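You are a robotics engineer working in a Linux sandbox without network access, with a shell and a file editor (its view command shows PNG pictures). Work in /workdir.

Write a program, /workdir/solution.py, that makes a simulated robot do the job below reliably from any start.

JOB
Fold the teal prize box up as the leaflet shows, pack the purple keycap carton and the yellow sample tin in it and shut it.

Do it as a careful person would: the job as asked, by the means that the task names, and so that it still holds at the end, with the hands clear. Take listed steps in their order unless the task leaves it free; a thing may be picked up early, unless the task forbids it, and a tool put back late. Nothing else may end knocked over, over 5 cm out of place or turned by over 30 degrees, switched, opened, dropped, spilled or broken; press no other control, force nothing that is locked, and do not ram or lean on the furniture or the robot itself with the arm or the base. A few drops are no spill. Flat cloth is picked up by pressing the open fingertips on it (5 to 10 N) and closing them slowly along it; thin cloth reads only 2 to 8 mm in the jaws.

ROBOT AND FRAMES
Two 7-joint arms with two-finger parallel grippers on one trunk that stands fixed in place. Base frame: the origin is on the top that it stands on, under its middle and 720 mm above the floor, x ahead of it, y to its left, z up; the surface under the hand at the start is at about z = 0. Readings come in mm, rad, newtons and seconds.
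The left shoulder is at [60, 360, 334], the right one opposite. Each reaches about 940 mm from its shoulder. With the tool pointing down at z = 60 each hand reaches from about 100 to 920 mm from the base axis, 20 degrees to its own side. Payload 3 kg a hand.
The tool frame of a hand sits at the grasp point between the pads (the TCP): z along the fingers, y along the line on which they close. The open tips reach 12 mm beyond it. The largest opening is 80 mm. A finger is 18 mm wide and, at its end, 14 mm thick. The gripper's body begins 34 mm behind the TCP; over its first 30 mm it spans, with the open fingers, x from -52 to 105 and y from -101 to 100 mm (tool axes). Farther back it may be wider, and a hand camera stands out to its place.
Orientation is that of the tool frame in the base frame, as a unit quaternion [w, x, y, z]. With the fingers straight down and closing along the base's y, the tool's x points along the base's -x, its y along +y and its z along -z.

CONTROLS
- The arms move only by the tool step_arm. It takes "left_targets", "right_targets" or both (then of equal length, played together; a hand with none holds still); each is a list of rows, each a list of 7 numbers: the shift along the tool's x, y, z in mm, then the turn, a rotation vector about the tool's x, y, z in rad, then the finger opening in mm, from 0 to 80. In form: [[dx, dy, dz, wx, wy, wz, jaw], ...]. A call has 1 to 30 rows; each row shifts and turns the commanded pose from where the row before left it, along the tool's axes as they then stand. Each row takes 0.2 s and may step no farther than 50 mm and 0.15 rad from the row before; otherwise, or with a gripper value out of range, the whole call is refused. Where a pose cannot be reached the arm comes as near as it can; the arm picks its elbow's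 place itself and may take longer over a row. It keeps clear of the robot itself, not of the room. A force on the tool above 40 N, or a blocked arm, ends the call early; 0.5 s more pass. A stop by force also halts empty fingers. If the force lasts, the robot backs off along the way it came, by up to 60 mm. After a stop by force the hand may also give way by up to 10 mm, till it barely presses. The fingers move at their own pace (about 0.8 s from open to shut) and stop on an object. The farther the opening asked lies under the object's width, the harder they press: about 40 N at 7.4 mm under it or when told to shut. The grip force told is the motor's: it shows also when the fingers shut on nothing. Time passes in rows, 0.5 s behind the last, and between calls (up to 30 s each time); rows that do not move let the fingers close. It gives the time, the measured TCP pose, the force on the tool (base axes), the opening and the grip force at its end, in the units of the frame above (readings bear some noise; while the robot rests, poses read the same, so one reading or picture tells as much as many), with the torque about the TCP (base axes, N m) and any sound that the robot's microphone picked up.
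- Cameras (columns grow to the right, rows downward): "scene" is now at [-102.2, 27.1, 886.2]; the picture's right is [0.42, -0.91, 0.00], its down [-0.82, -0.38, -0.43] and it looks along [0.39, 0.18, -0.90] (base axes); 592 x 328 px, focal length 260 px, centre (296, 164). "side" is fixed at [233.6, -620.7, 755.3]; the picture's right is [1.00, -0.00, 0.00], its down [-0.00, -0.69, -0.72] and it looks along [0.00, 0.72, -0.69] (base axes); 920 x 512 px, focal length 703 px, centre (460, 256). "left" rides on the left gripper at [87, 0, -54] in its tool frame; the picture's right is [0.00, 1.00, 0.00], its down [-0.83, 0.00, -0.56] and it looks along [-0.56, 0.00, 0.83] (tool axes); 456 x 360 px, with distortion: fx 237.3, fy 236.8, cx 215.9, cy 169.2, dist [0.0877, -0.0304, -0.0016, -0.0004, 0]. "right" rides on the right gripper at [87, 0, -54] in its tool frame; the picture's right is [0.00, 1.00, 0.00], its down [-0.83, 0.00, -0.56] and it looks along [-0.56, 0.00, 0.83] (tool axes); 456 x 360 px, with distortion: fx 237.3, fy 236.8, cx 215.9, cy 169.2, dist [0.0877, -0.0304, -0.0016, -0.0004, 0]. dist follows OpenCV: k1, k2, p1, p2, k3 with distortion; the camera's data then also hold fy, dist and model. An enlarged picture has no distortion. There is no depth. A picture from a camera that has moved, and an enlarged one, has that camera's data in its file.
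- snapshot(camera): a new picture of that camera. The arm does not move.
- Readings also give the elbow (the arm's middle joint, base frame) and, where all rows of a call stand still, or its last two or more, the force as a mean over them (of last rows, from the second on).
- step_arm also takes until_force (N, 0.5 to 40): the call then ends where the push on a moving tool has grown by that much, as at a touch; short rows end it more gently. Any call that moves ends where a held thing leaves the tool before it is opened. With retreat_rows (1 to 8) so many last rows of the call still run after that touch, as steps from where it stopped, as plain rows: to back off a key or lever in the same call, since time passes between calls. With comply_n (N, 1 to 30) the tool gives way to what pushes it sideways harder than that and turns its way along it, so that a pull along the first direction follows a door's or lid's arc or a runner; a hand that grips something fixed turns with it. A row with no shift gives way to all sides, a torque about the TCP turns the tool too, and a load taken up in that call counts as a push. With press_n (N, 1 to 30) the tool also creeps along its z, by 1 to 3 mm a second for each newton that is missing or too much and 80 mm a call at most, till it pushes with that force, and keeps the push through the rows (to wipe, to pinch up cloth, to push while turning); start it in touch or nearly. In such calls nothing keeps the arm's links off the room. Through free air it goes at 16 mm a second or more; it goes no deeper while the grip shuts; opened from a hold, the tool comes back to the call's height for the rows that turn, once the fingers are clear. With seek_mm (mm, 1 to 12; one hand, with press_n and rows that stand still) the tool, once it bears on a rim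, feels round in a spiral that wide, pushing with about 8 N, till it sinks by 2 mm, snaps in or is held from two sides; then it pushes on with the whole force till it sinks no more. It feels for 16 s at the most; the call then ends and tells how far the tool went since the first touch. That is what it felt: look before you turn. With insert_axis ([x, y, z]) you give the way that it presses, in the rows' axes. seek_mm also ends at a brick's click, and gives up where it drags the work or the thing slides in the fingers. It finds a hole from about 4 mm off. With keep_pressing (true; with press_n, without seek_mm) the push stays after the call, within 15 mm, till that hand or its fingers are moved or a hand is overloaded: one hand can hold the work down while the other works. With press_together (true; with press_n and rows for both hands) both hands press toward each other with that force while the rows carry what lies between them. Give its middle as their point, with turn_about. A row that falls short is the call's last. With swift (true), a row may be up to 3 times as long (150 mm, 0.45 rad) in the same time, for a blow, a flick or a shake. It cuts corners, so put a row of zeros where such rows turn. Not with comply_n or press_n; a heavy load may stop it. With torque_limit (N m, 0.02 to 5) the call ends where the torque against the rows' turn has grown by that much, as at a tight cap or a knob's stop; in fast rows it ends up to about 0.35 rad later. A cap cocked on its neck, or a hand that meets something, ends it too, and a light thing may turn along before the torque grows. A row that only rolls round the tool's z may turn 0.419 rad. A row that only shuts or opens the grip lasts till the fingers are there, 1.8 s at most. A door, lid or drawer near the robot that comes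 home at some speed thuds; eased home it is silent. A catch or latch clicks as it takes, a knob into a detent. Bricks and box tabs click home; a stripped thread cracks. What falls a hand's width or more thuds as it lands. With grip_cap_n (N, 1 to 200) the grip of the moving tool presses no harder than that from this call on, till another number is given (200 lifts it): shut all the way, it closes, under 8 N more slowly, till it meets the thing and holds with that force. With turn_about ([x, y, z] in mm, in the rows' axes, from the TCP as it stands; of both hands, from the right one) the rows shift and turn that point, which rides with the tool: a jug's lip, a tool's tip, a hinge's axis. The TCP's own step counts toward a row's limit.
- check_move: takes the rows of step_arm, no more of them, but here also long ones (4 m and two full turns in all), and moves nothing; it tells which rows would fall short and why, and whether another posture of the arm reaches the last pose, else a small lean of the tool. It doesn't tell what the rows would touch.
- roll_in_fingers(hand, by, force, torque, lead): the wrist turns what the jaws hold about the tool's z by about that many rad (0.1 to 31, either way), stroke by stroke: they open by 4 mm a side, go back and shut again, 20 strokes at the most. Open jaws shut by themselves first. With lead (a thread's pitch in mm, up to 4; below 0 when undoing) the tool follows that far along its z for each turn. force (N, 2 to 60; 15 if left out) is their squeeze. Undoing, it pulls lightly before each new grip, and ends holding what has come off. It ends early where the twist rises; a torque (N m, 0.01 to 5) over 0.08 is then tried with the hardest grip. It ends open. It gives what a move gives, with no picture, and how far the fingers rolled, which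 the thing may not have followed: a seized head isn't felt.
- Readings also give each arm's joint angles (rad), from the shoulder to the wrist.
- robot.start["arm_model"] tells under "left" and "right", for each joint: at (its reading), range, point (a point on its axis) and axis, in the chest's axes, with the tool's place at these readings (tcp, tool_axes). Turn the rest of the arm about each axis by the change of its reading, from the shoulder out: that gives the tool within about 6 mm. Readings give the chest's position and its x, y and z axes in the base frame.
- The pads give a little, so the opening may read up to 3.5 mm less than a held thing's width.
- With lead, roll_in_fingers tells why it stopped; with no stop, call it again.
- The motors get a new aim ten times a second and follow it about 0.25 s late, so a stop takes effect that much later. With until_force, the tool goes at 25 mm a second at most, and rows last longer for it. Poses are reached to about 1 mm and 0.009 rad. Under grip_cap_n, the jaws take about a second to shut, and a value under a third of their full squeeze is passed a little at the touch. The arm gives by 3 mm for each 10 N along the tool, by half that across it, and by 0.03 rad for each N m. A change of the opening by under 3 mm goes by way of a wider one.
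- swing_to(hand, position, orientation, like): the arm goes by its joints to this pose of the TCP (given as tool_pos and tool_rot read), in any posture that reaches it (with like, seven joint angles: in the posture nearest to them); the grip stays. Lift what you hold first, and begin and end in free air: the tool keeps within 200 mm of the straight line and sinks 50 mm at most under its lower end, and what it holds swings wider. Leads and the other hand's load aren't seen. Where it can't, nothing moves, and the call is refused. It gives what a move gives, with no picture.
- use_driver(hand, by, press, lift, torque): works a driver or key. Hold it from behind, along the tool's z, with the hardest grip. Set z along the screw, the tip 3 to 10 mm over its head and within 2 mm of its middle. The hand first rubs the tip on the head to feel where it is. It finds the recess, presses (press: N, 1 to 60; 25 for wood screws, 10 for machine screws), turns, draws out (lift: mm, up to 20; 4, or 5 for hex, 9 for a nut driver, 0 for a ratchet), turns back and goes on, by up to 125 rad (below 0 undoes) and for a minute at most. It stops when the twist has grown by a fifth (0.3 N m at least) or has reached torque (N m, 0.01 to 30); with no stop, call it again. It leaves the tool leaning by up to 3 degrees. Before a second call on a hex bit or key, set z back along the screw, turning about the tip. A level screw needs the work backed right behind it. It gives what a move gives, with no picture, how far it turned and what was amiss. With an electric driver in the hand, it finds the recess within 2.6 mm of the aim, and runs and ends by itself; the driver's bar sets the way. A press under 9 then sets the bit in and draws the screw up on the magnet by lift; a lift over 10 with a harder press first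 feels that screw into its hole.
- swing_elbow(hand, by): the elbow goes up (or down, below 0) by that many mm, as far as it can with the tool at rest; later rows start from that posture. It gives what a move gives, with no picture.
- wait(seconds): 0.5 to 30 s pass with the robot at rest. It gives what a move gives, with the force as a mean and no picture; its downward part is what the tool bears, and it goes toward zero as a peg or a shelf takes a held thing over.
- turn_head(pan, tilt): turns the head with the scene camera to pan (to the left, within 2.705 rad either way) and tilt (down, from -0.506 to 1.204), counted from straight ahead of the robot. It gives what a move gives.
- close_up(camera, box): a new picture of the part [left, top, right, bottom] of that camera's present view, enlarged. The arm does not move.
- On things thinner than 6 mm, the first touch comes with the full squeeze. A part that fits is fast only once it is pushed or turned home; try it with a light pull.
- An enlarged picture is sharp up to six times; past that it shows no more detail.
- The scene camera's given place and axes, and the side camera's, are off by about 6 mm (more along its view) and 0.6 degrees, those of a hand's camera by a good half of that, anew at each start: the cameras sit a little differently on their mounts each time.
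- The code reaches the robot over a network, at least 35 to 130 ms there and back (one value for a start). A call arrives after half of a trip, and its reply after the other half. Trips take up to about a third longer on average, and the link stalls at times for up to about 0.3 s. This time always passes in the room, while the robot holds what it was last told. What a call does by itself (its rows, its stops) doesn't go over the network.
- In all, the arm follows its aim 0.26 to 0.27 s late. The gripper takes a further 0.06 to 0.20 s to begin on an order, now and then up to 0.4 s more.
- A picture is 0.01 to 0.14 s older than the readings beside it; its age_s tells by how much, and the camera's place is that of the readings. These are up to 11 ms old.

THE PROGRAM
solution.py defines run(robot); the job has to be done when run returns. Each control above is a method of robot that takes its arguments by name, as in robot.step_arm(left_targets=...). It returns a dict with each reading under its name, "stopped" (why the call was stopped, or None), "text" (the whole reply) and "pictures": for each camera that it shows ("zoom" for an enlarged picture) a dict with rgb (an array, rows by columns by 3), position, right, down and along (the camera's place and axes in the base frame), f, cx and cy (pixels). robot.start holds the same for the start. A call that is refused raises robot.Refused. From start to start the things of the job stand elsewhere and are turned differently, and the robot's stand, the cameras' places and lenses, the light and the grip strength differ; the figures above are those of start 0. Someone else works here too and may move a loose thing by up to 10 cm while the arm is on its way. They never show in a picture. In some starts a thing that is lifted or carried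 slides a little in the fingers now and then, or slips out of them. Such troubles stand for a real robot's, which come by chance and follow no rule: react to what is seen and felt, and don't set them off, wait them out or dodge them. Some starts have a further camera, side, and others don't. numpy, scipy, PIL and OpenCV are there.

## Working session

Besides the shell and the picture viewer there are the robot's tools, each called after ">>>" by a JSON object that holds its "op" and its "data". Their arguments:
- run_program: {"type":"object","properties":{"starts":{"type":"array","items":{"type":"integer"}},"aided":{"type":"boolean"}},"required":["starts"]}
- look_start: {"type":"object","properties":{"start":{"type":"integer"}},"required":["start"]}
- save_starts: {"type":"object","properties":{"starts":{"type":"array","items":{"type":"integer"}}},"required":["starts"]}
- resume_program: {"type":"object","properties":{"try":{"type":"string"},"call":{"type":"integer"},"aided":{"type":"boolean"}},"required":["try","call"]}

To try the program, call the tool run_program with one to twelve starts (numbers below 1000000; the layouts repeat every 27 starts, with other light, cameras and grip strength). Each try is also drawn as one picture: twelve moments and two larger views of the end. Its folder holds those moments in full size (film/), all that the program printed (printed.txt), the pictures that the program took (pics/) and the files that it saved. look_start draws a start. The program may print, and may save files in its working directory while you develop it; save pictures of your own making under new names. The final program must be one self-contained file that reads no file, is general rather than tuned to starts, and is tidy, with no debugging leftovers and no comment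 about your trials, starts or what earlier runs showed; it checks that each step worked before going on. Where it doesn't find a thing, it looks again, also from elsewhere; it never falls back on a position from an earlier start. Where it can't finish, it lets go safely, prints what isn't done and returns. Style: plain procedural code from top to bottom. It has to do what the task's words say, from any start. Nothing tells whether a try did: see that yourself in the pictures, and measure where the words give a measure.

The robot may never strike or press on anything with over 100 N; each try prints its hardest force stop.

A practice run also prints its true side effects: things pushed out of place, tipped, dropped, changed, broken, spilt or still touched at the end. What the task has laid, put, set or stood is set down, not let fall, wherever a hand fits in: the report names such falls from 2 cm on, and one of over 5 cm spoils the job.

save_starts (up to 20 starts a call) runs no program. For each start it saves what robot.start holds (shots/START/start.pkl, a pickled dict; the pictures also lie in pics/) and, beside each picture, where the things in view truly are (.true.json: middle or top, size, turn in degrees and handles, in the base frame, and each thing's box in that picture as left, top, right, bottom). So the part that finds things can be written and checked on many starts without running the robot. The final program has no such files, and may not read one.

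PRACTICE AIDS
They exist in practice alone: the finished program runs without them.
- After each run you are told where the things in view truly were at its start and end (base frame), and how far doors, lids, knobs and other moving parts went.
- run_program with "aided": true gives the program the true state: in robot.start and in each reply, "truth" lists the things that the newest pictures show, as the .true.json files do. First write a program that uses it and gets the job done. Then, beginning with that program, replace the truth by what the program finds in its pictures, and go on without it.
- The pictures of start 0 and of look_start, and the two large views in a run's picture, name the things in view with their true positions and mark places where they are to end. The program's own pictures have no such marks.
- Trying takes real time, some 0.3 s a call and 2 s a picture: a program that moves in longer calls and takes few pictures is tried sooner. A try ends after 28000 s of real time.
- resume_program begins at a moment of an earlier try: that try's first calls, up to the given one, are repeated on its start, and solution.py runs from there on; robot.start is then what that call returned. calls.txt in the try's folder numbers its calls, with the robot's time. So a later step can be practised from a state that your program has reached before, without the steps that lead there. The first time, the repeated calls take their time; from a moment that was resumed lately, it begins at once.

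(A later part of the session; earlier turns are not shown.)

```bash
cd /workdir && cat src/c_move.py src/d_plan.py
```

```text
# ---------------------------------------------------------------- moving

def note(reply):
    state['reply'] = reply
    state['clicks'] += 'click' in reply['text']
    return reply


def reading(hand, name):
    return np.array(state['reply'][hand + '_' + name], float)


def tool_pose(hand):
    return reading(hand, 'tool_pos'), Rotation.from_quat(np.roll(reading(hand, 'tool_rot'), -1)).as_matrix()


def aim(hand):
    return state['aim'][hand]


def stepped(poses, step, turn):
    """Fill in a list of tool poses so that no step is longer than given."""
    path = [poses[0]]
    for (p0, R0), (p1, R1) in zip(poses, poses[1:]):
        twist = Rotation.from_matrix(R0.T @ R1).as_rotvec()
        count = int(max(np.linalg.norm(p1 - p0) / step, np.linalg.norm(twist) / turn) + 0.999) or 1
        path += [(p0 + (p1 - p0) * k, R0 @ Rotation.from_rotvec(twist * k).as_matrix())
                 for k in np.arange(1, count + 1) / count]
    return path


def move(hand, way, jaw=None, step=40., turn=0.13, **manner):
    """Move through positions or poses (position, axes). Returns True if a touch ended the move; fails on other stops."""
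    poses = [aim(hand)]
    for goal in way:
        poses.append(goal if isinstance(goal, tuple) else (goal, poses[-1][1]))
    path = stepped(poses, step, turn)
    if jaw is not None:
        state['jaw'][hand] = float(jaw)
    while len(path) > 1:
        part = path[:31]
        rows = [[*(R0.T @ (p1 - p0)).tolist(), *Rotation.from_matrix(R0.T @ R1).as_rotvec().tolist(), state['jaw'][hand]]
                for (p0, R0), (p1, R1) in zip(part, part[1:])]
        reply = note(state['robot'].step_arm(**{hand + '_targets': rows}, **manner))
        why = str(reply['stopped'] or '')
        row = int((re.findall(r'row (\d+)', why) or [len(rows)])[0])
        seen = state['aim'][hand] = tool_pose(hand)
        if 'left the tool' in why:
            path = stepped([seen] + (path[row + 1:] or path[-1:]), step, turn)
        elif 'until_force' in manner and 'line' in why:
            (p0, R), (p1, _) = part[row - 1:row + 1]
            line = (p1 - p0) / max(np.linalg.norm(p1 - p0), 1e-6)
            state['aim'][hand] = p0 + line * ((seen[0] - p0) @ line), R
            trace_move(hand, aim(hand)[0], reply)  #D
            return True
        elif why or 'out of reach' in reply['text']:
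            trace_move(hand, seen[0], reply)  #D
            raise Trouble('the %s hand was stopped or fell short' % hand)
        else:
            p, R = part[-1]
            state['aim'][hand] = np.append(p[:2], seen[0][2]) if 'press_n' in manner else p, R
            path = path[30:]
        trace_move(hand, aim(hand)[0], reply)  #D
    return False


def stay(hand, rows, **manner):
    move(hand, [aim(hand)[0]] * rows, **manner)


def settle(hand):
    """In free air the hand is where it was told to be; take that up again if the count has drifted."""
    p, R = tool_pose(hand)
    if np.linalg.norm(p - aim(hand)[0]) > 1.6:
        state['aim'][hand] = p, aim(hand)[1]


def lower(hand, p, R, jaw=None):
    """Come down onto a pose from above, slowing down toward the end."""
    move(hand, [(p + 32 * UP, R), p + 20 * UP], jaw)
    settle(hand)
    move(hand, [p + 10 * UP, p + 3 * UP, p])


def rise(hand, height=None):
    """Lift the hand straight up. The first step is long enough to take any pressure off at once."""
    p = aim(hand)[0]
    top = np.append(p[:2], max(HOVER if height is None else height, p[2] + 30))
    move(hand, [p + 25 * UP, top])
    settle(hand)
    if aim(hand)[0][2] < top[2] - 4:
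        move(hand, [top])


def swing(hand, q):
    """Go to a posture by the joints. Returns False if the robot refuses."""
    robot = state['robot']
    p, R = chain(hand, q)[:2]
    try:
        reply = note(robot.swing_to(hand=hand, position=p.tolist(), like=q.tolist(),
                                    orientation=np.roll(Rotation.from_matrix(R).as_quat(), 1).tolist()))
    except robot.Refused as why:  #D
        log('  REFUSED swing', hand, q.round(2).tolist(), joints(OTHER[hand]).tolist(), why)  #D
        return False  #D
    except robot.Refused:
        return False
    state['aim'][hand] = p, R
    trace_swing(hand, q, reply)  #D
    if reply['stopped'] or np.linalg.norm(tool_pose(hand)[0] - p) > 6:
        state['aim'][hand] = tool_pose(hand)
        raise Trouble('the %s arm did not get to its place' % hand)
    return True


# ---------------------------------------------------------------- planning

CELL = 10.
CORNER = np.array([-400., -900., 0.])
SHAPE = (135, 181, 75)
CELLS = CORNER + CELL * np.stack(np.meshgrid(*map(np.arange, SHAPE[:2]), 0, indexing='ij'), -1)[:, :, 0]
GRID = [np.arange(40., 561, 20), np.arange(-440., 501, 20), np.radians(np.arange(-180., 180, 10))]
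POSES = np.stack(np.meshgrid(*GRID, indexing='ij'), -1)
HOVER = 105.
TWISTS = np.array([0., 0.35, -0.35, 0.7, -0.7, 1.05, -1.05])
ROOMY = 22.
HOME = np.array([-0.55, -0.3, 0., 2.2, 0., 1.25, -0.5])


def lookup(field, points):
    index = (points - CORNER)[..., :field.ndim] / CELL
    return ndimage.map_coordinates(field, np.moveaxis(index, -1, 0), order=1, mode='nearest')


def least_over_grid(field, points):
    """For each pose of the grid, the least value of a map under these points of the box."""
    fine = ndimage.zoom(field, [(2 * n - 1) / n for n in field.shape], order=1)
    rows, columns = (np.round((GRID[i] - CORNER[i]) * 2 / CELL).astype(int) for i in (0, 1))
    least = np.empty(POSES.shape[:3])
    for i, yaw in enumerate(GRID[2]):
        shift = np.round(placed([0, 0, yaw], points) * 2 / CELL).astype(int)
        least[..., i] = fine[np.clip(rows[:, None, None] + shift[:, 0], 0, fine.shape[0] - 1),
                             np.clip(columns[:, None] + shift[:, 1], 0, fine.shape[1] - 1)].min(-1)
    return least


def map_room(heights, table):
    """Turn a map of the things' heights and of the table top into distances, with the robot's stand added."""
    z = CELL * np.arange(SHAPE[2])
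    x, y = CELLS[..., 0, None], CELLS[..., 1, None]
    pole = np.hypot(x + 0.2 * np.maximum(z - 130, 0), y) < np.where(z <= 130, 44, 28)
    feet = np.hypot(x - np.clip(x, -20, 60), np.abs(y) - 360)
    shoulders = np.sqrt((x - SHOULDER[0]) ** 2 + (np.abs(y) + SHOULDER[1]) ** 2 + (z - SHOULDER[2]) ** 2) < 100
    solid = ((z < heights[..., None]) & (heights[..., None] > 0)) | pole | shoulders | (feet < np.where(z < 180, 105, 78)) & (z < 280)
    state['space'] = (CELL * ndimage.distance_transform_edt(~solid) - CELL / 2).astype('f4')
    state['stand'] = signed_distance(((np.hypot(x, y) < 56) | (feet < 78))[..., 0])
    state['ground'] = signed_distance(heights > 0)
    state['table'] = -signed_distance(table)


def signed_distance(inside):
    return CELL * np.where(inside, 0.5 - ndimage.distance_transform_edt(inside), ndimage.distance_transform_edt(~inside) - 0.5)


def ball_gap(a, b, ra=WIDE, rb=WIDE):
    """Smallest gap between two sets of balls."""
    square = (a * a).sum(-1)[..., :, None] + (b * b).sum(-1)[..., None, :] - 2 * a @ b.swapaxes(-1, -2)
    return (np.sqrt(np.maximum(square, 0)) - ra[:, None] - rb).min((-1, -2))


def freedom(hand, q, by_joints=False):
    """The room that an arm has toward its joints' ends, singular postures, the things around and itself, and its balls."""
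    balls, jacobian = chain(hand, q)[2:]
    room = slack(q)
    if not by_joints:
        strain = np.trace(np.linalg.inv(jacobian @ jacobian.swapaxes(-1, -2) + 1e-6 * np.eye(6)), axis1=-1, axis2=-2)
        room = np.minimum(room, 350 * (strain ** -0.5 - 0.025))
    around = (lookup(state['space'], balls[..., FIRST_FREE:, :]) - RADII[FIRST_FREE:]).min(-1)
    above = (balls[..., FIRST_FREE:FIRST_WRIST + 6, 2] - RADII[FIRST_FREE:FIRST_WRIST + 6]).min(-1) - 55
    own = ball_gap(balls[..., :FIRST_FREE, :], balls[..., FIRST_WRIST:, :], RADII[:FIRST_FREE], RADII[FIRST_WRIST:])
    return np.min([room, around, above, own], 0), balls


def body_gap(p, R, points, jaw=None):
    """Gap between the gripper's body and points or the table, in the same axes. With jaw, the fingers count for points that stand up."""
    local = (points - p) @ R
    outside = np.maximum(BODY[:, 0] - local[:, None], local[:, None] - BODY[:, 1]).max(-1).min()
    if jaw is not None:
        beside = np.abs(local[points[:, 2] > 12] - [0, 0, -11]) - [PAD[0] + 3, jaw / 2 + PAD[1] + 3, 23]
        outside = min(outside, beside.max(-1).min(initial=99))
    return min(outside, p[2] + np.minimum(BODY[:, 0] * R[2], BODY[:, 1] * R[2]).sum(-1).min())


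def ways(hand, options, poses, keep):
    """For each box pose, the best few postures in which an arm can go through the key poses of one of the options."""
    p = placed(poses, np.array([[key[0] for key in option['keys']] for option in options]))
    R = pose_axes(poses)[:, None, None] @ np.array([[key[1] for key in option['keys']] for option in options])
    hand_balls = p[..., None, :] + (BALLS[6][:, :3] - LINKS[6]) @ R.swapaxes(-1, -2)
    near = (lookup(state['space'], hand_balls) - BALLS[6][:, 3]).min((-1, -2))
    on_table = lookup(state['table'], placed(poses, np.array([option['spot'] for option in options])))
    which, choice = np.nonzero((near > 0) & (on_table > 25))
    q = posture(hand, p[which, choice][:, None], R[which, choice][:, None], TWISTS[:, None])
    fair = (slack(q).min(-1) > 8) & (np.abs(np.diff(q[..., [4, 5, 6]], axis=-2)).max((-1, -2), initial=0) < 1.2)
    pair, twist = np.nonzero(fair & (np.cumsum(fair, 1) <= (7 if len(poses) == 1 else 3)))
    q, which, choice = q[pair, twist], which[pair], choice[pair]
    for k in range(1, q.shape[1] if len(poses) == 1 else 0):
        goal = p[which, choice, k], R[which, choice, k]
        halfway = follow(hand, q[:, k - 1], (p[which, choice, k - 1] + goal[0]) / 2, goal[1])
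        q[:, k] = follow(hand, halfway, *goal)
    room, balls = freedom(hand, q)
    room = room.min(-1)
    liking = np.array([option.get('cost', 0.) for option in options])[choice] + 3 * np.abs(TWISTS[twist])
    order = np.lexsort((liking - np.minimum(room, ROOMY), which))
    best = {}
    for i in order[room[order] > 0]:
        if len(best.setdefault(which[i], [])) < keep:
            best[which[i]].append(i)
    return {n: {'room': room[i], 'cost': liking[i], 'q': q[i], 'balls': balls[i], 'choice': choice[i]} for n, i in best.items()}


def assignments(step, poses):
    """For each box pose, the best way to share a step between the arms: a score and each role's hand, option and posture."""
    results = [(-99., None)] * len(poses)
    keep = 80 if len(poses) == 1 else 16
    for worker in step.get('hands', HANDS):
        working = ways(worker, step['worker'], poses, keep // 2)
        open_poses = sorted(working)
        if not open_poses:
            continue
        if 'holder' not in step:
            for n, work in working.items():
                room = np.minimum(work['room'], ball_gap(work['balls'], chain(OTHER[worker], HOME)[2]).min(-1))
                score = np.where(room > 7, np.minimum(room, ROOMY) - 0.5 * work['cost'], -99)
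                w = score.argmax()
                if score[w] > results[n][0]:
                    results[n] = score[w], {'worker': dict(step['worker'][work['choice'][w]], hand=worker, q=work['q'][w])}
            continue
        holding = ways(OTHER[worker], step['holder'], poses[open_poses], keep)
        for i, held in holding.items():
            n = open_poses[i]
            work = working[n]
            a, b = held['balls'][:, None], work['balls'][None]
            gaps = np.minimum(ball_gap(a[:, :, -1:], b).min(-1), ball_gap(a[:, :, 0], b[:, :, 0]))
            room = np.minimum(np.minimum(held['room'][:, None], work['room']), gaps)
            score = np.where(room > 7, np.minimum(room, ROOMY) - 0.5 * (held['cost'][:, None] + work['cost']), -99)
            h, w = np.unravel_index(score.argmax(), score.shape)
            if score[h, w] > results[n][0]:
                results[n] = score[h, w], {
                    'holder': dict(step['holder'][held['choice'][h]], hand=OTHER[worker], q=held['q'][h]),
                    'worker': dict(step['worker'][work['choice'][w]], hand=worker, q=work['q'][w])}
    return results


def joints(hand):
    return reading(hand, 'joint angles')


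def find_route(hand, start, goal, other):
    """Postures that take an arm from start to goal, clear of the things, the box and the other arm's posture; or None."""
    other_q = other  #D
    other = chain(OTHER[hand], other)[2]
    if ball_gap(chain(hand, goal)[2], other) < 6:
        return None
    case = hand, start, goal, other_q  #D
    box = rim_points(state['bends'])
    box = placed(state['pose'], box[box[:, 2] > 70][::2])
    random = state['random']

    def spare_along(routes):
        q = routes[:, :-1, None] + np.linspace(0, 1, 56 // (routes.shape[1] - 1))[:, None] * np.diff(routes, axis=1)[:, :, None]
        q = q.reshape(len(routes), -1, 7)
        room, balls = freedom(hand, q, by_joints=True)
        room = np.min([room, ball_gap(balls, other), (balls[..., 2] - RADII).min(-1) - 62], 0)
        if len(box):
            room = np.minimum(room, ball_gap(balls, box, RADII, np.full(len(box), 8.)))
        done = np.cumsum(np.abs(np.diff(q, axis=1, prepend=q[:, :1])).max(-1), 1)
        wanted = np.minimum(np.minimum(room[:, :1] - 3 + 60 * done, room[:, -1:] - 3 + 60 * (done[:, -1:] - done)), 25)
        return room - wanted, done[:, -1]

    routes = np.linspace(start, goal, 5)[None]
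    for attempt in range(14):
        spare, length = spare_along(routes)
        if spare.min(1).max() > -attempt:
            route = routes[np.where(spare.min(1) > -attempt, length, np.inf).argmin()]
            for kept in ([0, 4], [0, 1, 4], [0, 3, 4], [0, 2, 4], [0, 1, 3, 4], [0, 1, 2, 4], [0, 2, 3, 4]):
                if spare_along(route[None, kept])[0].min() > -attempt:
                    return route[kept]
            return route
        best = routes[np.argsort(length * (3 - np.minimum(spare, 0).mean(1)) - spare.min(1) / 4)[:5]]
        varied = best[random.integers(len(best), size=40)]
        varied[:, 1:4] += random.normal(size=(40, 3, 7)) * random.choice([0, 0.05, 0.15, 0.3], (40, 3, 1))
        lifted = [follow(hand, np.tile(q, (30, 1)), chain(hand, q)[0] + UP * random.uniform(0, 150, (30, 1)), chain(hand, q)[1])
                  for q in (start, goal)]
        pull = random.uniform(0, 1, (30, 1)) * min(attempt, 1)
        middle = (1 - pull) * (lifted[0] + lifted[1]) / 2 + pull * HOME + random.normal(0, 0.1 * min(attempt, 6), (30, 7))
        fresh = np.stack([np.tile(start, (30, 1)), lifted[0], middle, lifted[1], np.tile(goal, (30, 1))], 1)
        routes = np.concatenate([best, varied, fresh])
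    trace_route(case, spare)  #D
    return None


def travel(goals):
    """Take the arms by their joints to these postures, one after the other; by way of their rest posture if need be."""
    for attempt in range(4):
        now = {hand: joints(hand) for hand in HANDS}
        moves = [(hand, q) for hand, q in goals.items() if np.abs(q - now[hand]).max() > 0.02][::(-1) ** attempt]
        orders = [moves, moves[::-1]][:len(moves) or 1] + [[(hand, HOME)] + order for hand in HANDS for order in (moves, moves[::-1])
                                                           if order and order[0][0] != hand and np.abs(now[hand] - HOME).max() > 0.2]
        for order in orders:
            postures, routes = dict(now), []
            for hand, q in order:
                route = find_route(hand, postures[hand], q, postures[OTHER[hand]])
                if route is None:
                    break
                postures[hand] = q
                routes.append((hand, route))
            else:
                break
        else:
            break
        if all(swing(hand, q) for hand, route in routes for q0, q1 in zip(route, route[1:])
               for q in np.linspace(q0, q1, int(np.abs(q1 - q0).max() / 1.4) + 2)[1:]):
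            return
    raise Trouble('the arms have no free way')


def park():
    travel({hand: HOME for hand in sorted(HANDS, key=lambda hand: np.abs(joints(hand) - HOME)[:2].sum())})
```

```bash
cd /workdir && cat src/e_steps.py
```

```text
# ---------------------------------------------------------------- what each step asks of the two hands

U, V = np.eye(3)[:2]
HOLD_JAW = 76.
LEAN = 20.
LID_JAW = 56.
SLIP = 4.
SQUEEZE = 6.
GRIP_HEIGHT = 6.


def hovering(p, R, height=None):
    return np.append(p[:2], max(height or HOVER, p[2] + 45)), R


def about_back(point, angle):
    """A point turned about the back wall's crease, the way that the back wall folds."""
    part = PANELS['back wall']
    return part['hinge'] + turned(part['axis'], angle) @ (point - part['hinge'])


def holder_options(spots, away, bends, facings, leans=(0, 15, 28, 42)):
    """Ways to press the card onto the table with open fingertips, leaning away from the other hand.

    Once the back wall is creased, the lid stands in the air: the fingers rock it down, and the tray rises meanwhile.
    """
    raised = bends.get('back wall', 0.)
    F, t = panel_frames(bends)['lid']
    walls = (rim_points(bends) - t) @ F
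    options = []
    for spot in spots:
        for facing in facings:
            for lean in leans:
                R = tool(facing, away * lean)
                p = tip_at(spot + 3 * UP, R, HOLD_JAW)
                if abs(R[2, 1]) < 0.01 and body_gap(p, R, walls, HOLD_JAW) > 2:
                    contact = spot + 3 * UP + (p - tip_at(spot + 3 * UP, R, HOLD_JAW, V)) * [0, 1, 0]
                    arc = [p + about_back(contact, angle) - contact for angle in np.arange(raised + 10, 5, -5)] if raised > 12 else []
                    options.append({'keys': [hovering((arc + [p])[0], R, hover_over(bends)), (p, R)], 'spot': spot, 'arc': arc,
                                    'cost': lean / 6})
    return options


def hover_over(bends):
    return max(HOVER, rim_points(bends)[:, 2].max() + 35)


def against(part, angle, R, lap):
    """Tool position that puts the closed fingertips behind a panel that stands at this angle, lap below its edge."""
    out = part['out']
    lean = np.degrees(np.arcsin(-R[:, 2] @ out))
    ray, back = (turned(part['axis'], angle) @ d for d in (out, -UP))
    edge = part['hinge'] + part['reach'] * ray + 1.5 * back
    corner = edge + lap * (R[:, 2] if angle < 90 - lean else -ray)
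    half = PAD[::-1] @ np.abs(part['axis'] @ R[:, :2])
    corner = corner + back * max(0, 2 * half * np.sin(np.radians(angle + lean - 180)))
    return corner - TIP * R[:, 2] + half * np.cross(part['axis'], R[:, 2])


def flat_step(name, peak, bends):
    """Lift a flat panel by its edge and push it over."""
    part = PANELS[name]
    out, side = part['out'], part['axis']
    middle = part['hinge'] * [1, 1, 0] + (16 * V if 'wing' in name else 0)
    part = dict(part, hinge=middle + 1.5 * UP)
    depth = middle @ out - (PANELS[part['parent']]['outline'] @ out).min()
    spots = [middle - out * d for d in (depth - 13, depth - 36, depth - 60)]
    workers = []
    for facing in (out, -out):
        upright, leaning = tool(facing), tool(facing, out * LEAN)
        p = tip_at(middle + out * (part['reach'] + 6), upright, toward=-out)
        keys = [hovering(p, upright, hover_over(bends)), (p, upright), (against(part, 50, upright, 0) - 5 * out, upright), (against(part, 25, leaning, 10), leaning),
                (against(part, peak, leaning, 15), leaning)]
        workers.append({'keys': keys, 'spot': p * [1, 1, 0], 'name': name, 'out': out, 'part': part, 'peak': peak})
    return {'holder': holder_options(spots, -out, bends, (out, -out)), 'worker': workers}


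def far_holders(bends, toward):
    """Ways to hold the sheet by its lid end (toward 1) or its front end (toward -1)."""
    options = []
    for v in ((150, 200, 250) if toward > 0 else (-150, -172)):
        options += holder_options([v * V], toward * V, bends, (V, -V), (0, 15, 30))
        for sign in (1, -1):
            for u in (0, 55) if toward > 0 else ():
                options += holder_options([max(v, 185) * V + sign * u * U], sign * U, bends, (U, -U), (0, 25))
    return options


def on_ear(name, angle, facing, side=83.):
    """Tool pose that has an ear between the fingers when it stands at this angle."""
    ear = PANELS[name]
    wall = PANELS[ear['parent']]
    F, t = panel_frames({ear['parent']: side, name: angle})[name]
    x, z = facing * ear['out'], -wall['out']
    return F @ (131 * wall['out'] + 114 * ear['out'] + 1.5 * UP) + t, F @ np.column_stack([x, np.cross(z, x), z])


def ear_step(name, bends):
    workers = []
    for facing in (1, -1):
        keys = [on_ear(name, angle, facing) for angle in (0, 45, 90, 148, 90)]
        workers.append({'keys': [hovering(*keys[0]), *keys, hovering(*keys[-1])], 'spot': np.zeros(3), 'name': name,
                        'facing': facing, 'jaw': 44})
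    return {'holder': far_holders(bends, -PANELS[name]['out'][1]), 'worker': workers}


def on_inner_wall(front, inner, along):
    """A point on the back of the inner wall when the front wall and the inner wall stand at these angles to the table."""
    F, t = panel_frames({'front wall': front, 'wall top': 0.75 * (inner - front), 'inner wall': 0.25 * (inner - front)})['inner wall']
    return F @ [0, -136.3 - along, 0] + t


def front_step(bends):
    """One hand holds a side upright by pinching it, so that the front wall has something to stop against."""
    workers, holders = [], []
    for facing in (1, -1):
        R = tool(facing * U)
        for u in (60, -60):
            keys = [(tip_at(np.array(point, float), R), R) for point in ((0, -206, 0), (u, -228, 8), (u, -135, 75), (u, -60, 57), (u, -73, 10))]
            workers.append({'keys': [hovering(*keys[0]), *keys, hovering(*keys[-1])], 'spot': -206 * V, 'out': -V, 'shift': u})
        for sign in (1, -1):
            for v, lean in ((54, 0), (54, 15), (54, 30)):
                R = tool(facing * V, lean * V)
                p = np.array([sign * 89.5, v, 45.])
                holders.append({'keys': [hovering(p, R), (p, R)], 'spot': np.zeros(3), 'pinch': True, 'jaw': 44, 'press': 20, 'cost': lean / 6})
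    return {'holder': holders, 'worker': workers}


def tipped(p, R, angle):
    """A tool pose that tips the tray onto its back. The hand turns a little farther, since the card twists between the pads."""
    return about_back(p, -angle), turned(PANELS['back wall']['axis'], -angle - min(angle / 4, 8)) @ R


def back_step(bends):
    """One hand holds the tray by a side and tips it over; the table then pushes the back wall up against the ears."""
    walls = rim_points(bends)
    options = []
    for sign in (1, -1):
        for facing in (V, -V):
            for v, lean in ((-42, 40), (-42, 25), (-42, 10), (-10, 28), (-10, 12)):
                R = tool(facing, -lean * V)
                p = np.array([sign * 89.5, v, 47.])
                keys = [tipped(p, R, angle) for angle in (0, 30, 60, 89)]
                if body_gap(p, R, walls) > 2 and body_gap(*keys[-1], PANELS['lid']['rim']) > 12:
                    options.append({'keys': [hovering(p, R), *keys], 'spot': 130 * V, 'jaw': 44, 'cost': abs(lean - 30) / 6})
    return {'worker': options}


def on_prize(bottom, facing, lean, shift):
    """Tool pose on a prize whose length lies along v, gripped this far from its middle toward the camera."""
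    R = tool(facing * V, facing * lean * V)
    return tip_at(bottom + facing * shift * V + GRIP_HEIGHT * UP, R), R


def put_options(u, hold):
    walls = rim_points(state['bends'])
    poses = [on_prize(np.array([u, 0, 3.]), facing, *hold) for facing in (1, -1)]
    return [{'keys': [(p + 105 * UP, R), (p, R)], 'spot': np.zeros(3)} for p, R in poses
            if min(body_gap(p + lift * UP, R, walls) for lift in (10, 25, 40)) > 0]


def pick_step(name):
    options = []
    for hold in [(lean, shift) for lean in (0, 10, -10, 20, -20) for shift in (0, 22, -22)]:
        for facing in (1, -1) if put_options(PRIZES[name]['across'], hold) else ():
            p, R = on_prize(7 * UP, facing, *hold)
            options.append({'keys': [(p + 62 * UP, R), (p, R)], 'spot': np.zeros(3), 'hold': hold, 'jaw': 70,
                            'cost': abs(hold[0]) / 1.5 + abs(hold[1]) / 6})
    return {'worker': options}


def put_step(name):
    """Putting a prize into the box, with the hand and the grip that have it or can best pick it up."""
    pick = state['held']
    if not pick:
        update_map(with_prizes=False)
        plan = assignments(pick_step(name), state['prizes'][name][None])[0][1]
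        update_map()
        if not plan:
            raise Trouble('no hand can get at the %s' % name)
        pick = plan['worker']
    return {'worker': put_options(PRIZES[name]['across'], pick['hold']), 'hands': (pick['hand'],), 'pick': pick}


def on_lid(back, lid, R, lap):
    """Tool position that puts the closed fingertips behind the lid, lap from its front edge, at these folding angles."""
    part = PANELS['lid']
    return against(dict(part, hinge=about_back(part['hinge'], back)), back + lid, R, lap)


def astride_lid(lid, R):
    """Tool position with one open finger behind the back wall and the other on the lid, which stands at this angle."""
    across = np.cross(R[:, 2], U) * np.sign(np.cross(R[:, 2], U)[2])
    middle = (78 + SLIP) * V + LID_JAW / 2 * across * V
    edges = middle + np.outer([LID_JAW / 2, LID_JAW / 2 + PAD[1]], across)
    heights = 54.6 + (76.5 - edges[:, 1]) / np.tan(np.radians(lid)) + 1.5 / np.sin(np.radians(lid))
    return middle + UP * (heights - edges[:, 2]).max() - TIP * R[:, 2]


def on_flap(lid, flap, R, down):
    """Tool position that puts the fingertips' upper edge on the outside of the flap, this far down from its crease."""
    F, t = panel_frames({'back wall': 90, 'lid': lid, 'lid flap': flap})['lid flap']
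    return F @ [0, 272.7 + down, 0] + t - TIP * R[:, 2] + PAD[0] * R[:, 0] + SLIP * V


def lid_step(bends):
    """One hand holds the front wall down and then steers the flap, while the other pushes the lid over."""
    workers, holders = [], []
    for facing in (U, -U):
        R = tool(facing, 36 * V)
        keys = [(on_lid(back, lid, R, 10), R) for back, lid in ((bends['back wall'], 0), (89, 25))]
        workers.append({'keys': [hovering(keys[0][0] + 25 * V, R, hover_over(bends)), *keys, (astride_lid(92, R), R)],
                        'spot': np.zeros(3)})
    R = tool(-V, -36 * V)
    for u in (0, 22, -22):
        p = tip_at(np.array([u, -66, 55.]), R, 56, V)
        holders.append({'keys': [hovering(p, R), (p, R), (on_flap(60, 55, R, 28) + u * U, R)], 'spot': np.zeros(3), 'arc': [],
                        'jaw': 56, 'press': 14, 'cost': abs(u) / 10})
    return {'holder': holders, 'worker': workers}


# ---------------------------------------------------------------- where the box can go

def pose_distance(a, b):
    return np.sqrt(((a - b)[..., :2] ** 2).sum(-1) + (200 * wrapped((a - b)[..., 2])) ** 2)


def box_room(least, bends):
    """Gap between the box and the things around, the robot's stand and the table's edge."""
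    rim = rim_points(bends)[::2]
    return np.min([least(state['ground'], rim), least(state['table'], PANELS['floor']['outline'] * 0.6 + 25 * V),
                   least(state['stand'], np.vstack([rim[rim[:, 2] > 4], np.zeros(3)]))], 0)


def room_at(poses, bends):
    return box_room(lambda field, points: lookup(field, placed(poses, points)).min(-1), bends)


def grips(bends):
    """Ways to pinch a panel that stands up, as a handle to slide the box by."""
    walls = rim_points(bends)
    options = []
    for name, shifts in (('left side', (0, 40, -40)), ('right side', (0, 40, -40)), ('left lid wing', (15,)),
                         ('right lid wing', (15,)), ('lid flap', (0, 45, -45)), ('front wall', (0, 50, -50))):
        if not 60 < bends.get(name, 0) < 125:
            continue
        part, (F, t) = PANELS[name], panel_frames({name: max(bends[name], 90)})[name]
        lean = -part['out'] * max(bends[name] - 90, 0)
        for shift in shifts:
            point = part['hinge'] + part['out'] * (part['reach'] - 9) + shift * np.abs(part['axis'])
            p = F @ point + t + (3.4 * V if name == 'front wall' else 0)
            for facing in (part['axis'], -part['axis']):
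                R = tool(facing, lean)
                if body_gap(p, R, walls) > 2:
                    options.append({'keys': [hovering(p, R), (p, R)], 'spot': np.zeros(3), 'name': name,
                                    'cost': abs(shift) / 20 + 4 * ('lid' in name)})
    return options or pressing_grips()


def is_flat():
    return 'name' not in grips(state['bends'])[0]


def pressing_grips():
    """Ways to drag the flat sheet by pressing on one of its small panels, which turn best under the fingers."""
    options = []
    for u, v, jaw, cost in ((99, 203, 76, 0), (116, 102, 26, 8), (116, -102, 26, 8), (116, 0, 76, 20)):
        for spot in (np.array([u, v, 3.]), np.array([-u, v, 3.])):
            for facing, lean in ((U, 0), (-U, 0), (U, 20), (-U, 20), (U, -25), (-U, -25)):
                R = tool(facing, facing * lean)
                p = tip_at(spot, R, jaw)
                options.append({'keys': [hovering(p, R), (p, R)], 'spot': spot, 'jaw': jaw, 'cost': cost + abs(lean) / 8})
    return options


def pose_graph(bends):
    """Effort of sliding the box from its pose to each pose of the grid, the way back from each, and the room there."""
    room = box_room(least_over_grid, bends)
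    handles = [least_over_grid(state['space'][..., 9] - 36, p + BALLS[6][2:9, :3] * [1, 1, 0] @ R.T)
               for p, R in (option['keys'][1] for option in grips(bends))]
    price = 1 + np.clip(20 - room, 0, None) ** 2 / 40 + (np.clip(12 - np.max(handles, 0), 0, None) if handles else 0)
    index = np.arange(room.size).reshape(room.shape)
    least = min(room_at(state['pose'], bends), 0) - 15
    links = []
    for shift in np.argwhere(np.ones((3, 3, 3)))[14:] - 1:
        target = np.roll(index, -shift, (0, 1, 2))
        inside = (np.abs(POSES.reshape(-1, 3)[target] - POSES)[..., :2].max(-1) < 30) & (np.minimum(room, room.flat[target]) > least)
        length = np.linalg.norm(shift * [20, 20, 35])
        links.append((length * (price + price.flat[target])[inside] / 2, index[inside], target[inside]))
    apart = pose_distance(POSES, state['pose'])
    near = apart < 42
    links.append((apart[near] * price[near] + 1e-3, np.full(near.sum(), room.size), index[near]))
    weight, a, b = map(np.concatenate, zip(*links))
    graph = sparse.csr_matrix((weight, (a, b)), shape=(room.size + 1,) * 2)
    effort, before = csgraph.dijkstra(graph, directed=False, indices=room.size, return_predecessors=True)
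    return effort[:-1], before[:-1], room.ravel()


def way_to(goal, before):
    """A smoothed row of poses from the box's pose to a pose of the grid."""
    way = []
    while goal < len(before):
        way.insert(0, POSES.reshape(-1, 3)[goal])
        goal = before[goal]
    way = np.array([state['pose'], *way])
    way[:, 2] = np.unwrap(way[:, 2])
    way[1:-1] = (way[:-2] + 2 * way[1:-1] + way[2:]) / 4
    return way
```

```bash
cd /workdir && cat src/f_do.py
```

```text
# ---------------------------------------------------------------- working on the box

def at(point):
    return placed(state['pose'], point)


def toward(direction):
    return pose_axes(state['pose']) @ direction


def touch(hand, shift, force=2.):
    """Move slowly until something is felt; returns where the tool then is."""
    if not move(hand, [aim(hand)[0] + shift], step=0.8, until_force=force):
        raise Trouble('the %s hand felt nothing where it should have' % hand)
    return tool_pose(hand)[0]


def take_places(plan):
    """Bring the hands over their work, and hold the card down with the holding one."""
    goals = {role['hand']: role['q'][0] for role in sorted(plan.values(), key=lambda role: -np.abs(role['q'][0] - HOME)[:2].sum())}
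    travel({hand: HOME for hand in HANDS if hand not in goals} | goals)
    for name, role in plan.items():
        move(role['hand'], [on_box(*role['keys'][0])], role.get('jaw', HOLD_JAW if name == 'holder' else 0))
    check_box(goals)
    if 'holder' not in plan:
        return
    holder = plan['holder']
    hand, (p, R) = holder['hand'], on_box(*holder['keys'][1])
    if holder.get('pinch'):
        pinch(hand, p, R)
    else:
        if holder['arc']:
            move(hand, list(at(np.array(holder['arc']))) + [p + 8 * UP] * 2 + [p + 4 * UP])
            ang('rocked')  #D
        else:
            lower(hand, p + 4 * UP, R)
        touch(hand, -11 * UP, 4)
    stay(hand, 6, press_n=holder.get('press', 26), insert_axis=(-R[2]).tolist(), keep_pressing=True)


def pinch(hand, p, R):
    """Take a standing panel firmly between the fingers."""
    move(hand, [(p - depth * R[:, 2], R) for depth in (36, 24)])
    settle(hand)
    move(hand, [p - depth * R[:, 2] for depth in (10, 3, 0, 0)])
    move(hand, [p] * 5, 0)
    ang('pinched')  #D
    if not 1.2 < reading(hand, 'opening') < 13:
        raise Trouble('the %s hand did not get hold of the card' % hand)


def leave_places(plan):
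    for name in ('worker', 'holder')[:len(plan)]:
        role = plan[name]
        hand = role['hand']
        if role.get('pinch'):
            move(hand, [aim(hand)[0]] * 2, 30)
        if role.get('arc'):
            move(hand, list(at(np.array(role['arc'][::-1]))))
        rise(hand, role['keys'][0][0][2])


def back_off():
    """After a mishap, let go of the card and lift the hands clear, the higher one first."""
    state['aim'] = {hand: tool_pose(hand) for hand in HANDS}
    for hand in sorted(HANDS, key=lambda hand: -aim(hand)[0][2]):
        height = hover_over(state['bends'])
        if aim(hand)[0][2] < height - 10:
            try:
                if hand in free_hands() and 1 < reading(hand, 'opening') < 24:
                    stay(hand, 2, jaw=26)
                rise(hand, height)
            except Trouble:
                move(hand, [aim(hand)[0] - 30 * aim(hand)[1][:, 2]])


def feel_edge(hand, p, R, out):
    """From p beside the card, find the table and then the card's edge. Returns the tool's place at the edge, just over the table."""
    lower(hand, p + 3 * UP, R)
    table = touch(hand, -10 * UP)[2]
    p = np.append(aim(hand)[0][:2], table + 1.2)
    move(hand, [p, p - out, p - out])
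    p[2] += np.clip(table + 1.2 - tool_pose(hand)[0][2], -1, 1)
    move(hand, [p - 1.5 * out])
    felt = touch(hand, -13 * out)
    return aim(hand)[0] + UP * np.clip(table + 0.8 - felt[2], -1, 0.5)


def lever_up(plan, edge_at, top, rest):
    """Squeeze a flat panel by its edge, lead that up to the angle top and let it spring back to rest.

    edge_at tells where the edge is at an angle and a squeeze. Returns by how much it was felt off its expected place.
    """
    role = plan['worker']
    hand, out = role['hand'], toward(role['out'])
    p, R = on_box(*role['keys'][1])
    edge = feel_edge(hand, p, R, out)
    log('    edge error', (edge - p) @ out + 6, 'table', aim(hand)[0][2] - p[2])  #D

    def pin(angle, squeeze):
        return edge + toward(edge_at(angle, squeeze) - edge_at(0, 0))

    move(hand, [pin(0, squeeze) for squeeze in (2, 4, SQUEEZE, SQUEEZE)])
    move(hand, [pin(angle, SQUEEZE + angle / 50) for angle in (1, 2.5, 5, 8, 11, 15)])
    ang('15')  #D
    move(hand, [pin(angle, SQUEEZE + angle / 50) for angle in np.arange(19, top + 1, 3.9)])
    ang('lifted')  #D
    move(hand, [pin(angle, 6 * (angle - top) / (top - rest)) for angle in np.linspace(top, rest, 6)] + [pin(rest, -6) + 3 * out])
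    ang('rest')  #D
    return out * ((edge - p) @ out + 6)


def fold_flat(plan):
    """Raise a flat panel, get the fingers behind it, and push it over far enough for it to stay up."""
    role = plan['worker']
    hand, part, peak, leaning = role['hand'], role['part'], role['peak'], role['keys'][3][1]
    rest, error = state['bends'].get(role['name'], 0.), 0.

    def edge_at(angle, squeeze):
        return turned(part['axis'], angle) @ ((part['reach'] - squeeze) * part['out'] - 1.5 * UP)

    def behind(angle, gap=0.):
        lap = np.interp(angle, [22, 60, 125, 170], [8, 15, 15, 6])
        p, R = on_box(against(part, angle, leaning, lap) + gap * part['out'], leaning)
        return p + error, R

    if rest < 25:
        rest, error = 22., lever_up(plan, edge_at, 50, 22)
    else:
        lower(hand, *behind(rest, 16))
    move(hand, [behind(rest, 7), behind(rest, 2)], step=8)
    move(hand, [behind(angle, -1) for angle in np.arange(rest, 70, 4)])
    ang('70')  #D
    move(hand, [behind(angle) for angle in (*np.arange(max(rest, 74), peak - 3, 6), peak)])
    note(state['robot'].wait(seconds=5))
    ang('peak')  #D
    rest = 0.65 * (peak - 16) - 12
    move(hand, [behind(angle) for angle in np.linspace(peak, rest, 7)] + [behind(rest, 8)])
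    move(hand, [(aim(hand)[0] + 40 * UP, on_box(*role['keys'][1])[1])])
    ang('done')  #D


def best_grip(way):
    """The hand, grip and posture that take the box farthest along a row of poses."""
    options = grips(state['bends'])
    best = (-99., None)
    for hand in free_hands():
        found = ways(hand, options, way[:1], 80).get(0)
        if found is None:
            continue
        other = chain(OTHER[hand], HOME)[2]
        p, R = (np.array([options[i]['keys'][1][k] for i in found['choice']]) for k in (0, 1))
        spots = np.array([options[i]['spot'] for i in found['choice']])
        q, room = found['q'][:, 1], np.minimum(found['room'], ROOMY)
        for count, pose in enumerate(way[1:], 2):
            q = follow(hand, q, placed(pose, p), pose_axes(pose) @ R)
            free, balls = freedom(hand, q)
            room = np.min([room, free, ball_gap(balls, other), lookup(state['table'], placed(pose, spots)) - 20], 0)
            lifted = freedom(hand, follow(hand, q, placed(pose, p) + 70 * UP, pose_axes(pose) @ R))[0]
            score = 40 * count / len(way) + 10 * (count == len(way)) + np.minimum(room, lifted) - found['cost'] / 2
            score[np.minimum(room, lifted) < 3] = -99
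            i = score.argmax()
            if score[i] > best[0]:
                best = score[i], dict(options[found['choice'][i]], hand=hand, q=found['q'][i], way=way[:count])
    if best[1] is None:
        raise Trouble('no hand can take hold of the box to slide it')
    return best[1]


def slide(way):
    """Slide the box some way along a row of poses, by a standing panel or, while it is flat, by pressing on it."""
    flat = is_flat()
    role = best_grip(way[:6] if flat else way)
    hand, way, (p, R) = role['hand'], role['way'], role['keys'][1]
    log('SLIDE', hand, role.get('name', role['spot']), len(way), way[-1] * [1, 1, 57.3])  #D
    travel({OTHER[hand]: HOME, hand: role['q'][0]})
    move(hand, [on_box(*role['keys'][0])], role.get('jaw', 40))
    check_box([hand])
    if flat:
        lower(hand, *on_box(p + 4 * UP, R))
        touch(hand, -11 * UP)
        press = {'press_n': 15, 'insert_axis': (-R[2]).tolist()}
        stay(hand, 3, **press)
        for pose in way[1:]:
            move(hand, [(np.append(placed(pose, p)[:2], aim(hand)[0][2]), pose_axes(pose) @ R)], step=4, turn=0.03, **press)
            state['pose'] = pose
    else:
        pinch(hand, *on_box(p, R))
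        poses = [(placed(pose, p + 2 * UP), pose_axes(pose) @ R) for pose in (state['pose'], *way[1:])]
        move(hand, poses + [poses[-1][0] - 2 * UP] * 2, step=25, turn=0.1)
        state['pose'] = way[-1]
        move(hand, [aim(hand)[0]] * 3, 30)
    rise(hand)
    ang('let go')  #D


def fold_ear(plan):
    """Take an ear loosely between the fingers and swing it round its crease, far enough for it to stay."""
    role = plan['worker']
    hand = role['hand']

    def arc(start, end):
        return [on_box(*on_ear(role['name'], angle, role['facing'])) for angle in np.linspace(start, end, int(abs(end - start) / 7) + 2)]

    p, R = arc(0, 0)[0]
    lower(hand, p, R)
    stay(hand, 3)
    move(hand, [p] * 4, 5.5)
    ang('forked')  #D
    move(hand, arc(0, 148))
    note(state['robot'].wait(seconds=5))
    ang('peak')  #D
    move(hand, arc(148, 86))
    move(hand, [aim(hand)[0]] * 2 + [on_box(*on_ear(role['name'], 86, role['facing'], 91))] * 3, 0, step=4)
    ang('nudged')  #D
    move(hand, [aim(hand)[0]] * 2, 22)
    ang('done')  #D


def fold_front(plan):
    """Roll the front wall, its top and the inner wall over the ears, then pinch them together so that the tabs catch."""
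    role = plan['worker']
    hand, out, R = role['hand'], toward(-V), on_box(*role['keys'][1])[1]
    error = lever_up(plan, lambda angle, squeeze: on_inner_wall(0, angle, 48.7 - squeeze), 70, 24)
    move(hand, [aim(hand)[0] + 27 * out])
    jaw = 58.
    error = error + toward(role['shift'] * U)

    def pusher(corner):
        return at(corner + TIP * UP - (PAD[1] + jaw / 2) * V) + error

    def behind(front, inner):
        return pusher(on_inner_wall(front, inner, 48.7) - 15 * UP if inner < 90 else on_inner_wall(front, inner, np.interp(inner, [120, 165], [33.7, 52])))

    move(hand, [behind(0, 24) + 10 * out] * 4 + [behind(0, 24) + 3 * out], jaw)
    fronts, inners = (0, 8, 20, 38, 64, 88, 90, 90), (24, 40, 60, 90, 108, 132, 156, 180)
    for low, high in ((24, 90), (90, 132), (132, 156), (156, 180)):
        move(hand, [behind(np.interp(inner, inners, fronts), inner) for inner in np.arange(low, high + 1, 3)[1:]])
        ang(high)  #D
    for low, high in ((0, 20), (20, 40), (40, 55)):
        move(hand, [pusher(np.array([0, -55 + 37 * np.cos(a), 57 - 37 * np.sin(a)])) for a in np.radians(np.arange(low, high + 1, 4))])
        ang(180 + high)  #D
    move(hand, [pusher(np.array([0, -35., 12]))], step=3)
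    ang('down')  #D

    def astride(jaw, roll=0.):
        tilted = turned(toward(U), roll) @ R
        return at(np.array([0, -77.5 + jaw / 2, 12])) + error - TIP * tilted[:, 2], tilted

    move(hand, [astride(44)] * 3, 44)
    move(hand, [astride(26)] * 3, 26)
    ang(26)  #D
    move(hand, [astride(18)] * 6, 0)
    ang(0)  #D
    for roll, jaw in ((4, 14), (8, 10), (0, 10), (-3, 10)):
        move(hand, [astride(jaw, roll)] * 3, turn=0.03)
        ang(roll)  #D
    move(hand, [astride(10)] * 4, 11)
    stay(hand, 10, press_n=25)
    ang('pressed')  #D
    move(hand, [aim(hand)[0]] * 3, 30)
    ang('done')  #D


def fold_back(plan):
    """Tip the tray onto its back and set it down again, which leaves the back wall and the lid raised."""
    role = plan['worker']
    hand, (p, R) = role['hand'], role['keys'][1]
    pinch(hand, *on_box(p, R))
    for low, high in ((0, 44), (44, 89), (89, 40), (40, 0)):
        move(hand, [on_box(*tipped(p, R, angle)) for angle in np.linspace(low, high, 10)])
        ang(high)  #D
    move(hand, [aim(hand)[0]] * 2, 30)
    ang('done')  #D


def free_hands():
    return [hand for hand in HANDS if not state['held'] or state['held']['hand'] != hand]


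def holds_prize(hand):
    return 36 < reading(hand, 'opening') < 58


def pick_up(name, role):
    """Look at a prize from above, feel for what it lies on, and lift it."""
    hand, pose = role['hand'], state['prizes'][name]
    travel({OTHER[hand]: HOME, hand: role['q'][0]})
    (above, R), (p, _) = role['keys']
    views = []
    for higher in (0, 50):
        move(hand, [(placed(pose, above + higher * UP), pose_axes(pose) @ R)], role['jaw'])
        views.append(picture(hand))
        seen = find_prize(views, name, cells_within(pose, (90, 90)))
        trace_prize(name, seen, views)  #D
        if seen is not None:
            break
    else:
        raise Trouble('the %s is not where it was' % name)
    seen[2] = pose[2] + wrapped(2 * (seen[2] - pose[2])) / 2
    if pose_distance(seen * [1, 1, 0.4], pose * [1, 1, 0.4]) > 30:
        raise Trouble('the %s has been moved' % name)
    p, R = placed(seen, p), pose_axes(seen) @ R
    lower(hand, p, R)
    if touch(hand, -18 * UP, 3)[2] > p[2] - 1.5:
        raise Trouble('the fingers are not beside the %s' % name)
    move(hand, [aim(hand)[0] + GRIP_HEIGHT * UP])
    stay(hand, 1, jaw=0)
    ang('gripped')  #D
    if not holds_prize(hand):
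        stay(hand, 1, jaw=role['jaw'])
        raise Trouble('the %s hand did not get hold of the %s' % (hand, name))
    state['held'] = dict(role, name=name, origin=(p, R))
    move(hand, [aim(hand)[0] + 8 * UP, np.append(p[:2], above[2])], step=15)
    if not holds_prize(hand):
        raise Trouble('the %s slipped out of the fingers' % name)


def set_down(hand, p, R):
    """Lower the held prize till it rests on something near this pose, and let go."""
    if not holds_prize(hand):
        raise Trouble('the prize slipped out of the fingers')
    move(hand, [(p + 70 * UP, R)])
    move(hand, [p + 26 * UP], step=10)
    touch(hand, -36 * UP, 4)
    ang('set down %.1f' % (aim(hand)[0][2] - p[2]))  #D
    state['held'] = None
    stay(hand, 2, jaw=reading(hand, 'opening') + 8)


def put_in(plan):
    set_down(plan['worker']['hand'], *on_box(*plan['worker']['keys'][1]))


def shut_lid(plan):
    """Push the lid over from behind, back the box up, steer the flap in from the front, and press the lid home."""
    rear, front = plan['worker']['hand'], plan['holder']['hand']
    R = plan['worker']['keys'][-1][1]
    holding, S = plan['holder']['keys'][1]
    raised, flap, across = state['bends']['back wall'], state['bends']['lid flap'], holding[0] * U

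    def behind(total, gap=0.):
        back = np.interp(total, [raised, 85, 115], [raised, 77, 89])
        return at(on_lid(back, total - back, R, np.interp(total, [60, 100], [10, 30])) + gap * V)

    def thumb(lid, flap, down):
        return at(on_flap(lid, flap, S, down) + across)

    def lid_to(angle):
        move(rear, [at(astride_lid(angle, R))], step=2.5)
        ang('lid %d' % angle)  #D

    move(rear, [behind(raised, 25) + 30 * UP, behind(raised - 4, 14), behind(raised, 6)], step=20)
    move(rear, [behind(total) for total in np.linspace(raised, 120, 25)])
    ang(120)  #D
    move(rear, [at(astride_lid(36, R))], LID_JAW, step=8)
    ang(36)  #D
    lid_to(46)
    move(front, [at(holding + [0, -14, 9]), at(holding + [0, -55, 12]), at(holding + [0, -55, 65])])
    settle(front)
    ang('off')  #D
    lid_to(63)
    move(front, [thumb(63, flap - 4, 26) - depth * toward(S[:, 2]) for depth in (22, 12, 6, 0)])
    for k in range(3):
        move(front, [thumb(63, angle, 26) for angle in np.linspace(flap, 104, 15)[5 * k:5 * k + 5]])
        ang('bent')  #D
    for lid, angle, down in ((67, 107, 32), (71, 106, 28), (76, 104, 26), (82, 100, 17)):
        move(front, [thumb(min(lid - 4, 76), angle, down)], step=3)
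        ang('thumb')  #D
        lid_to(lid)
    move(front, [aim(front)[0] + toward(np.array(shift, float)) for shift in ((0, -4, 0), (0, -9, 1), (0, -25, 5), (0, -25, 45))])
    ang('let go')  #D
    lid_to(87)
    lid_to(92)
    top = at(tip_at(across + [0, -42, 57], S))
    move(front, [top + 40 * UP, top + 32 * UP])
    move(front, [top + 12 * UP], step=3)
    ang('half')  #D
    move(front, [top - 14 * UP], step=1.5, until_force=14)
    ang('down')  #D
    note(state['robot'].wait(seconds=6))
    ang('pressed')  #D
    move(front, [aim(front)[0] + 15 * UP, aim(front)[0] + 50 * UP])
    ang('up')  #D
    move(rear, [aim(rear)[0] + 5 * UP] * 4)
    ang('lifted')  #D
    move(rear, [aim(rear)[0] + toward(V) * shift + UP * shift for shift in (3, 8, 25)])
    ang('clear')  #D
```

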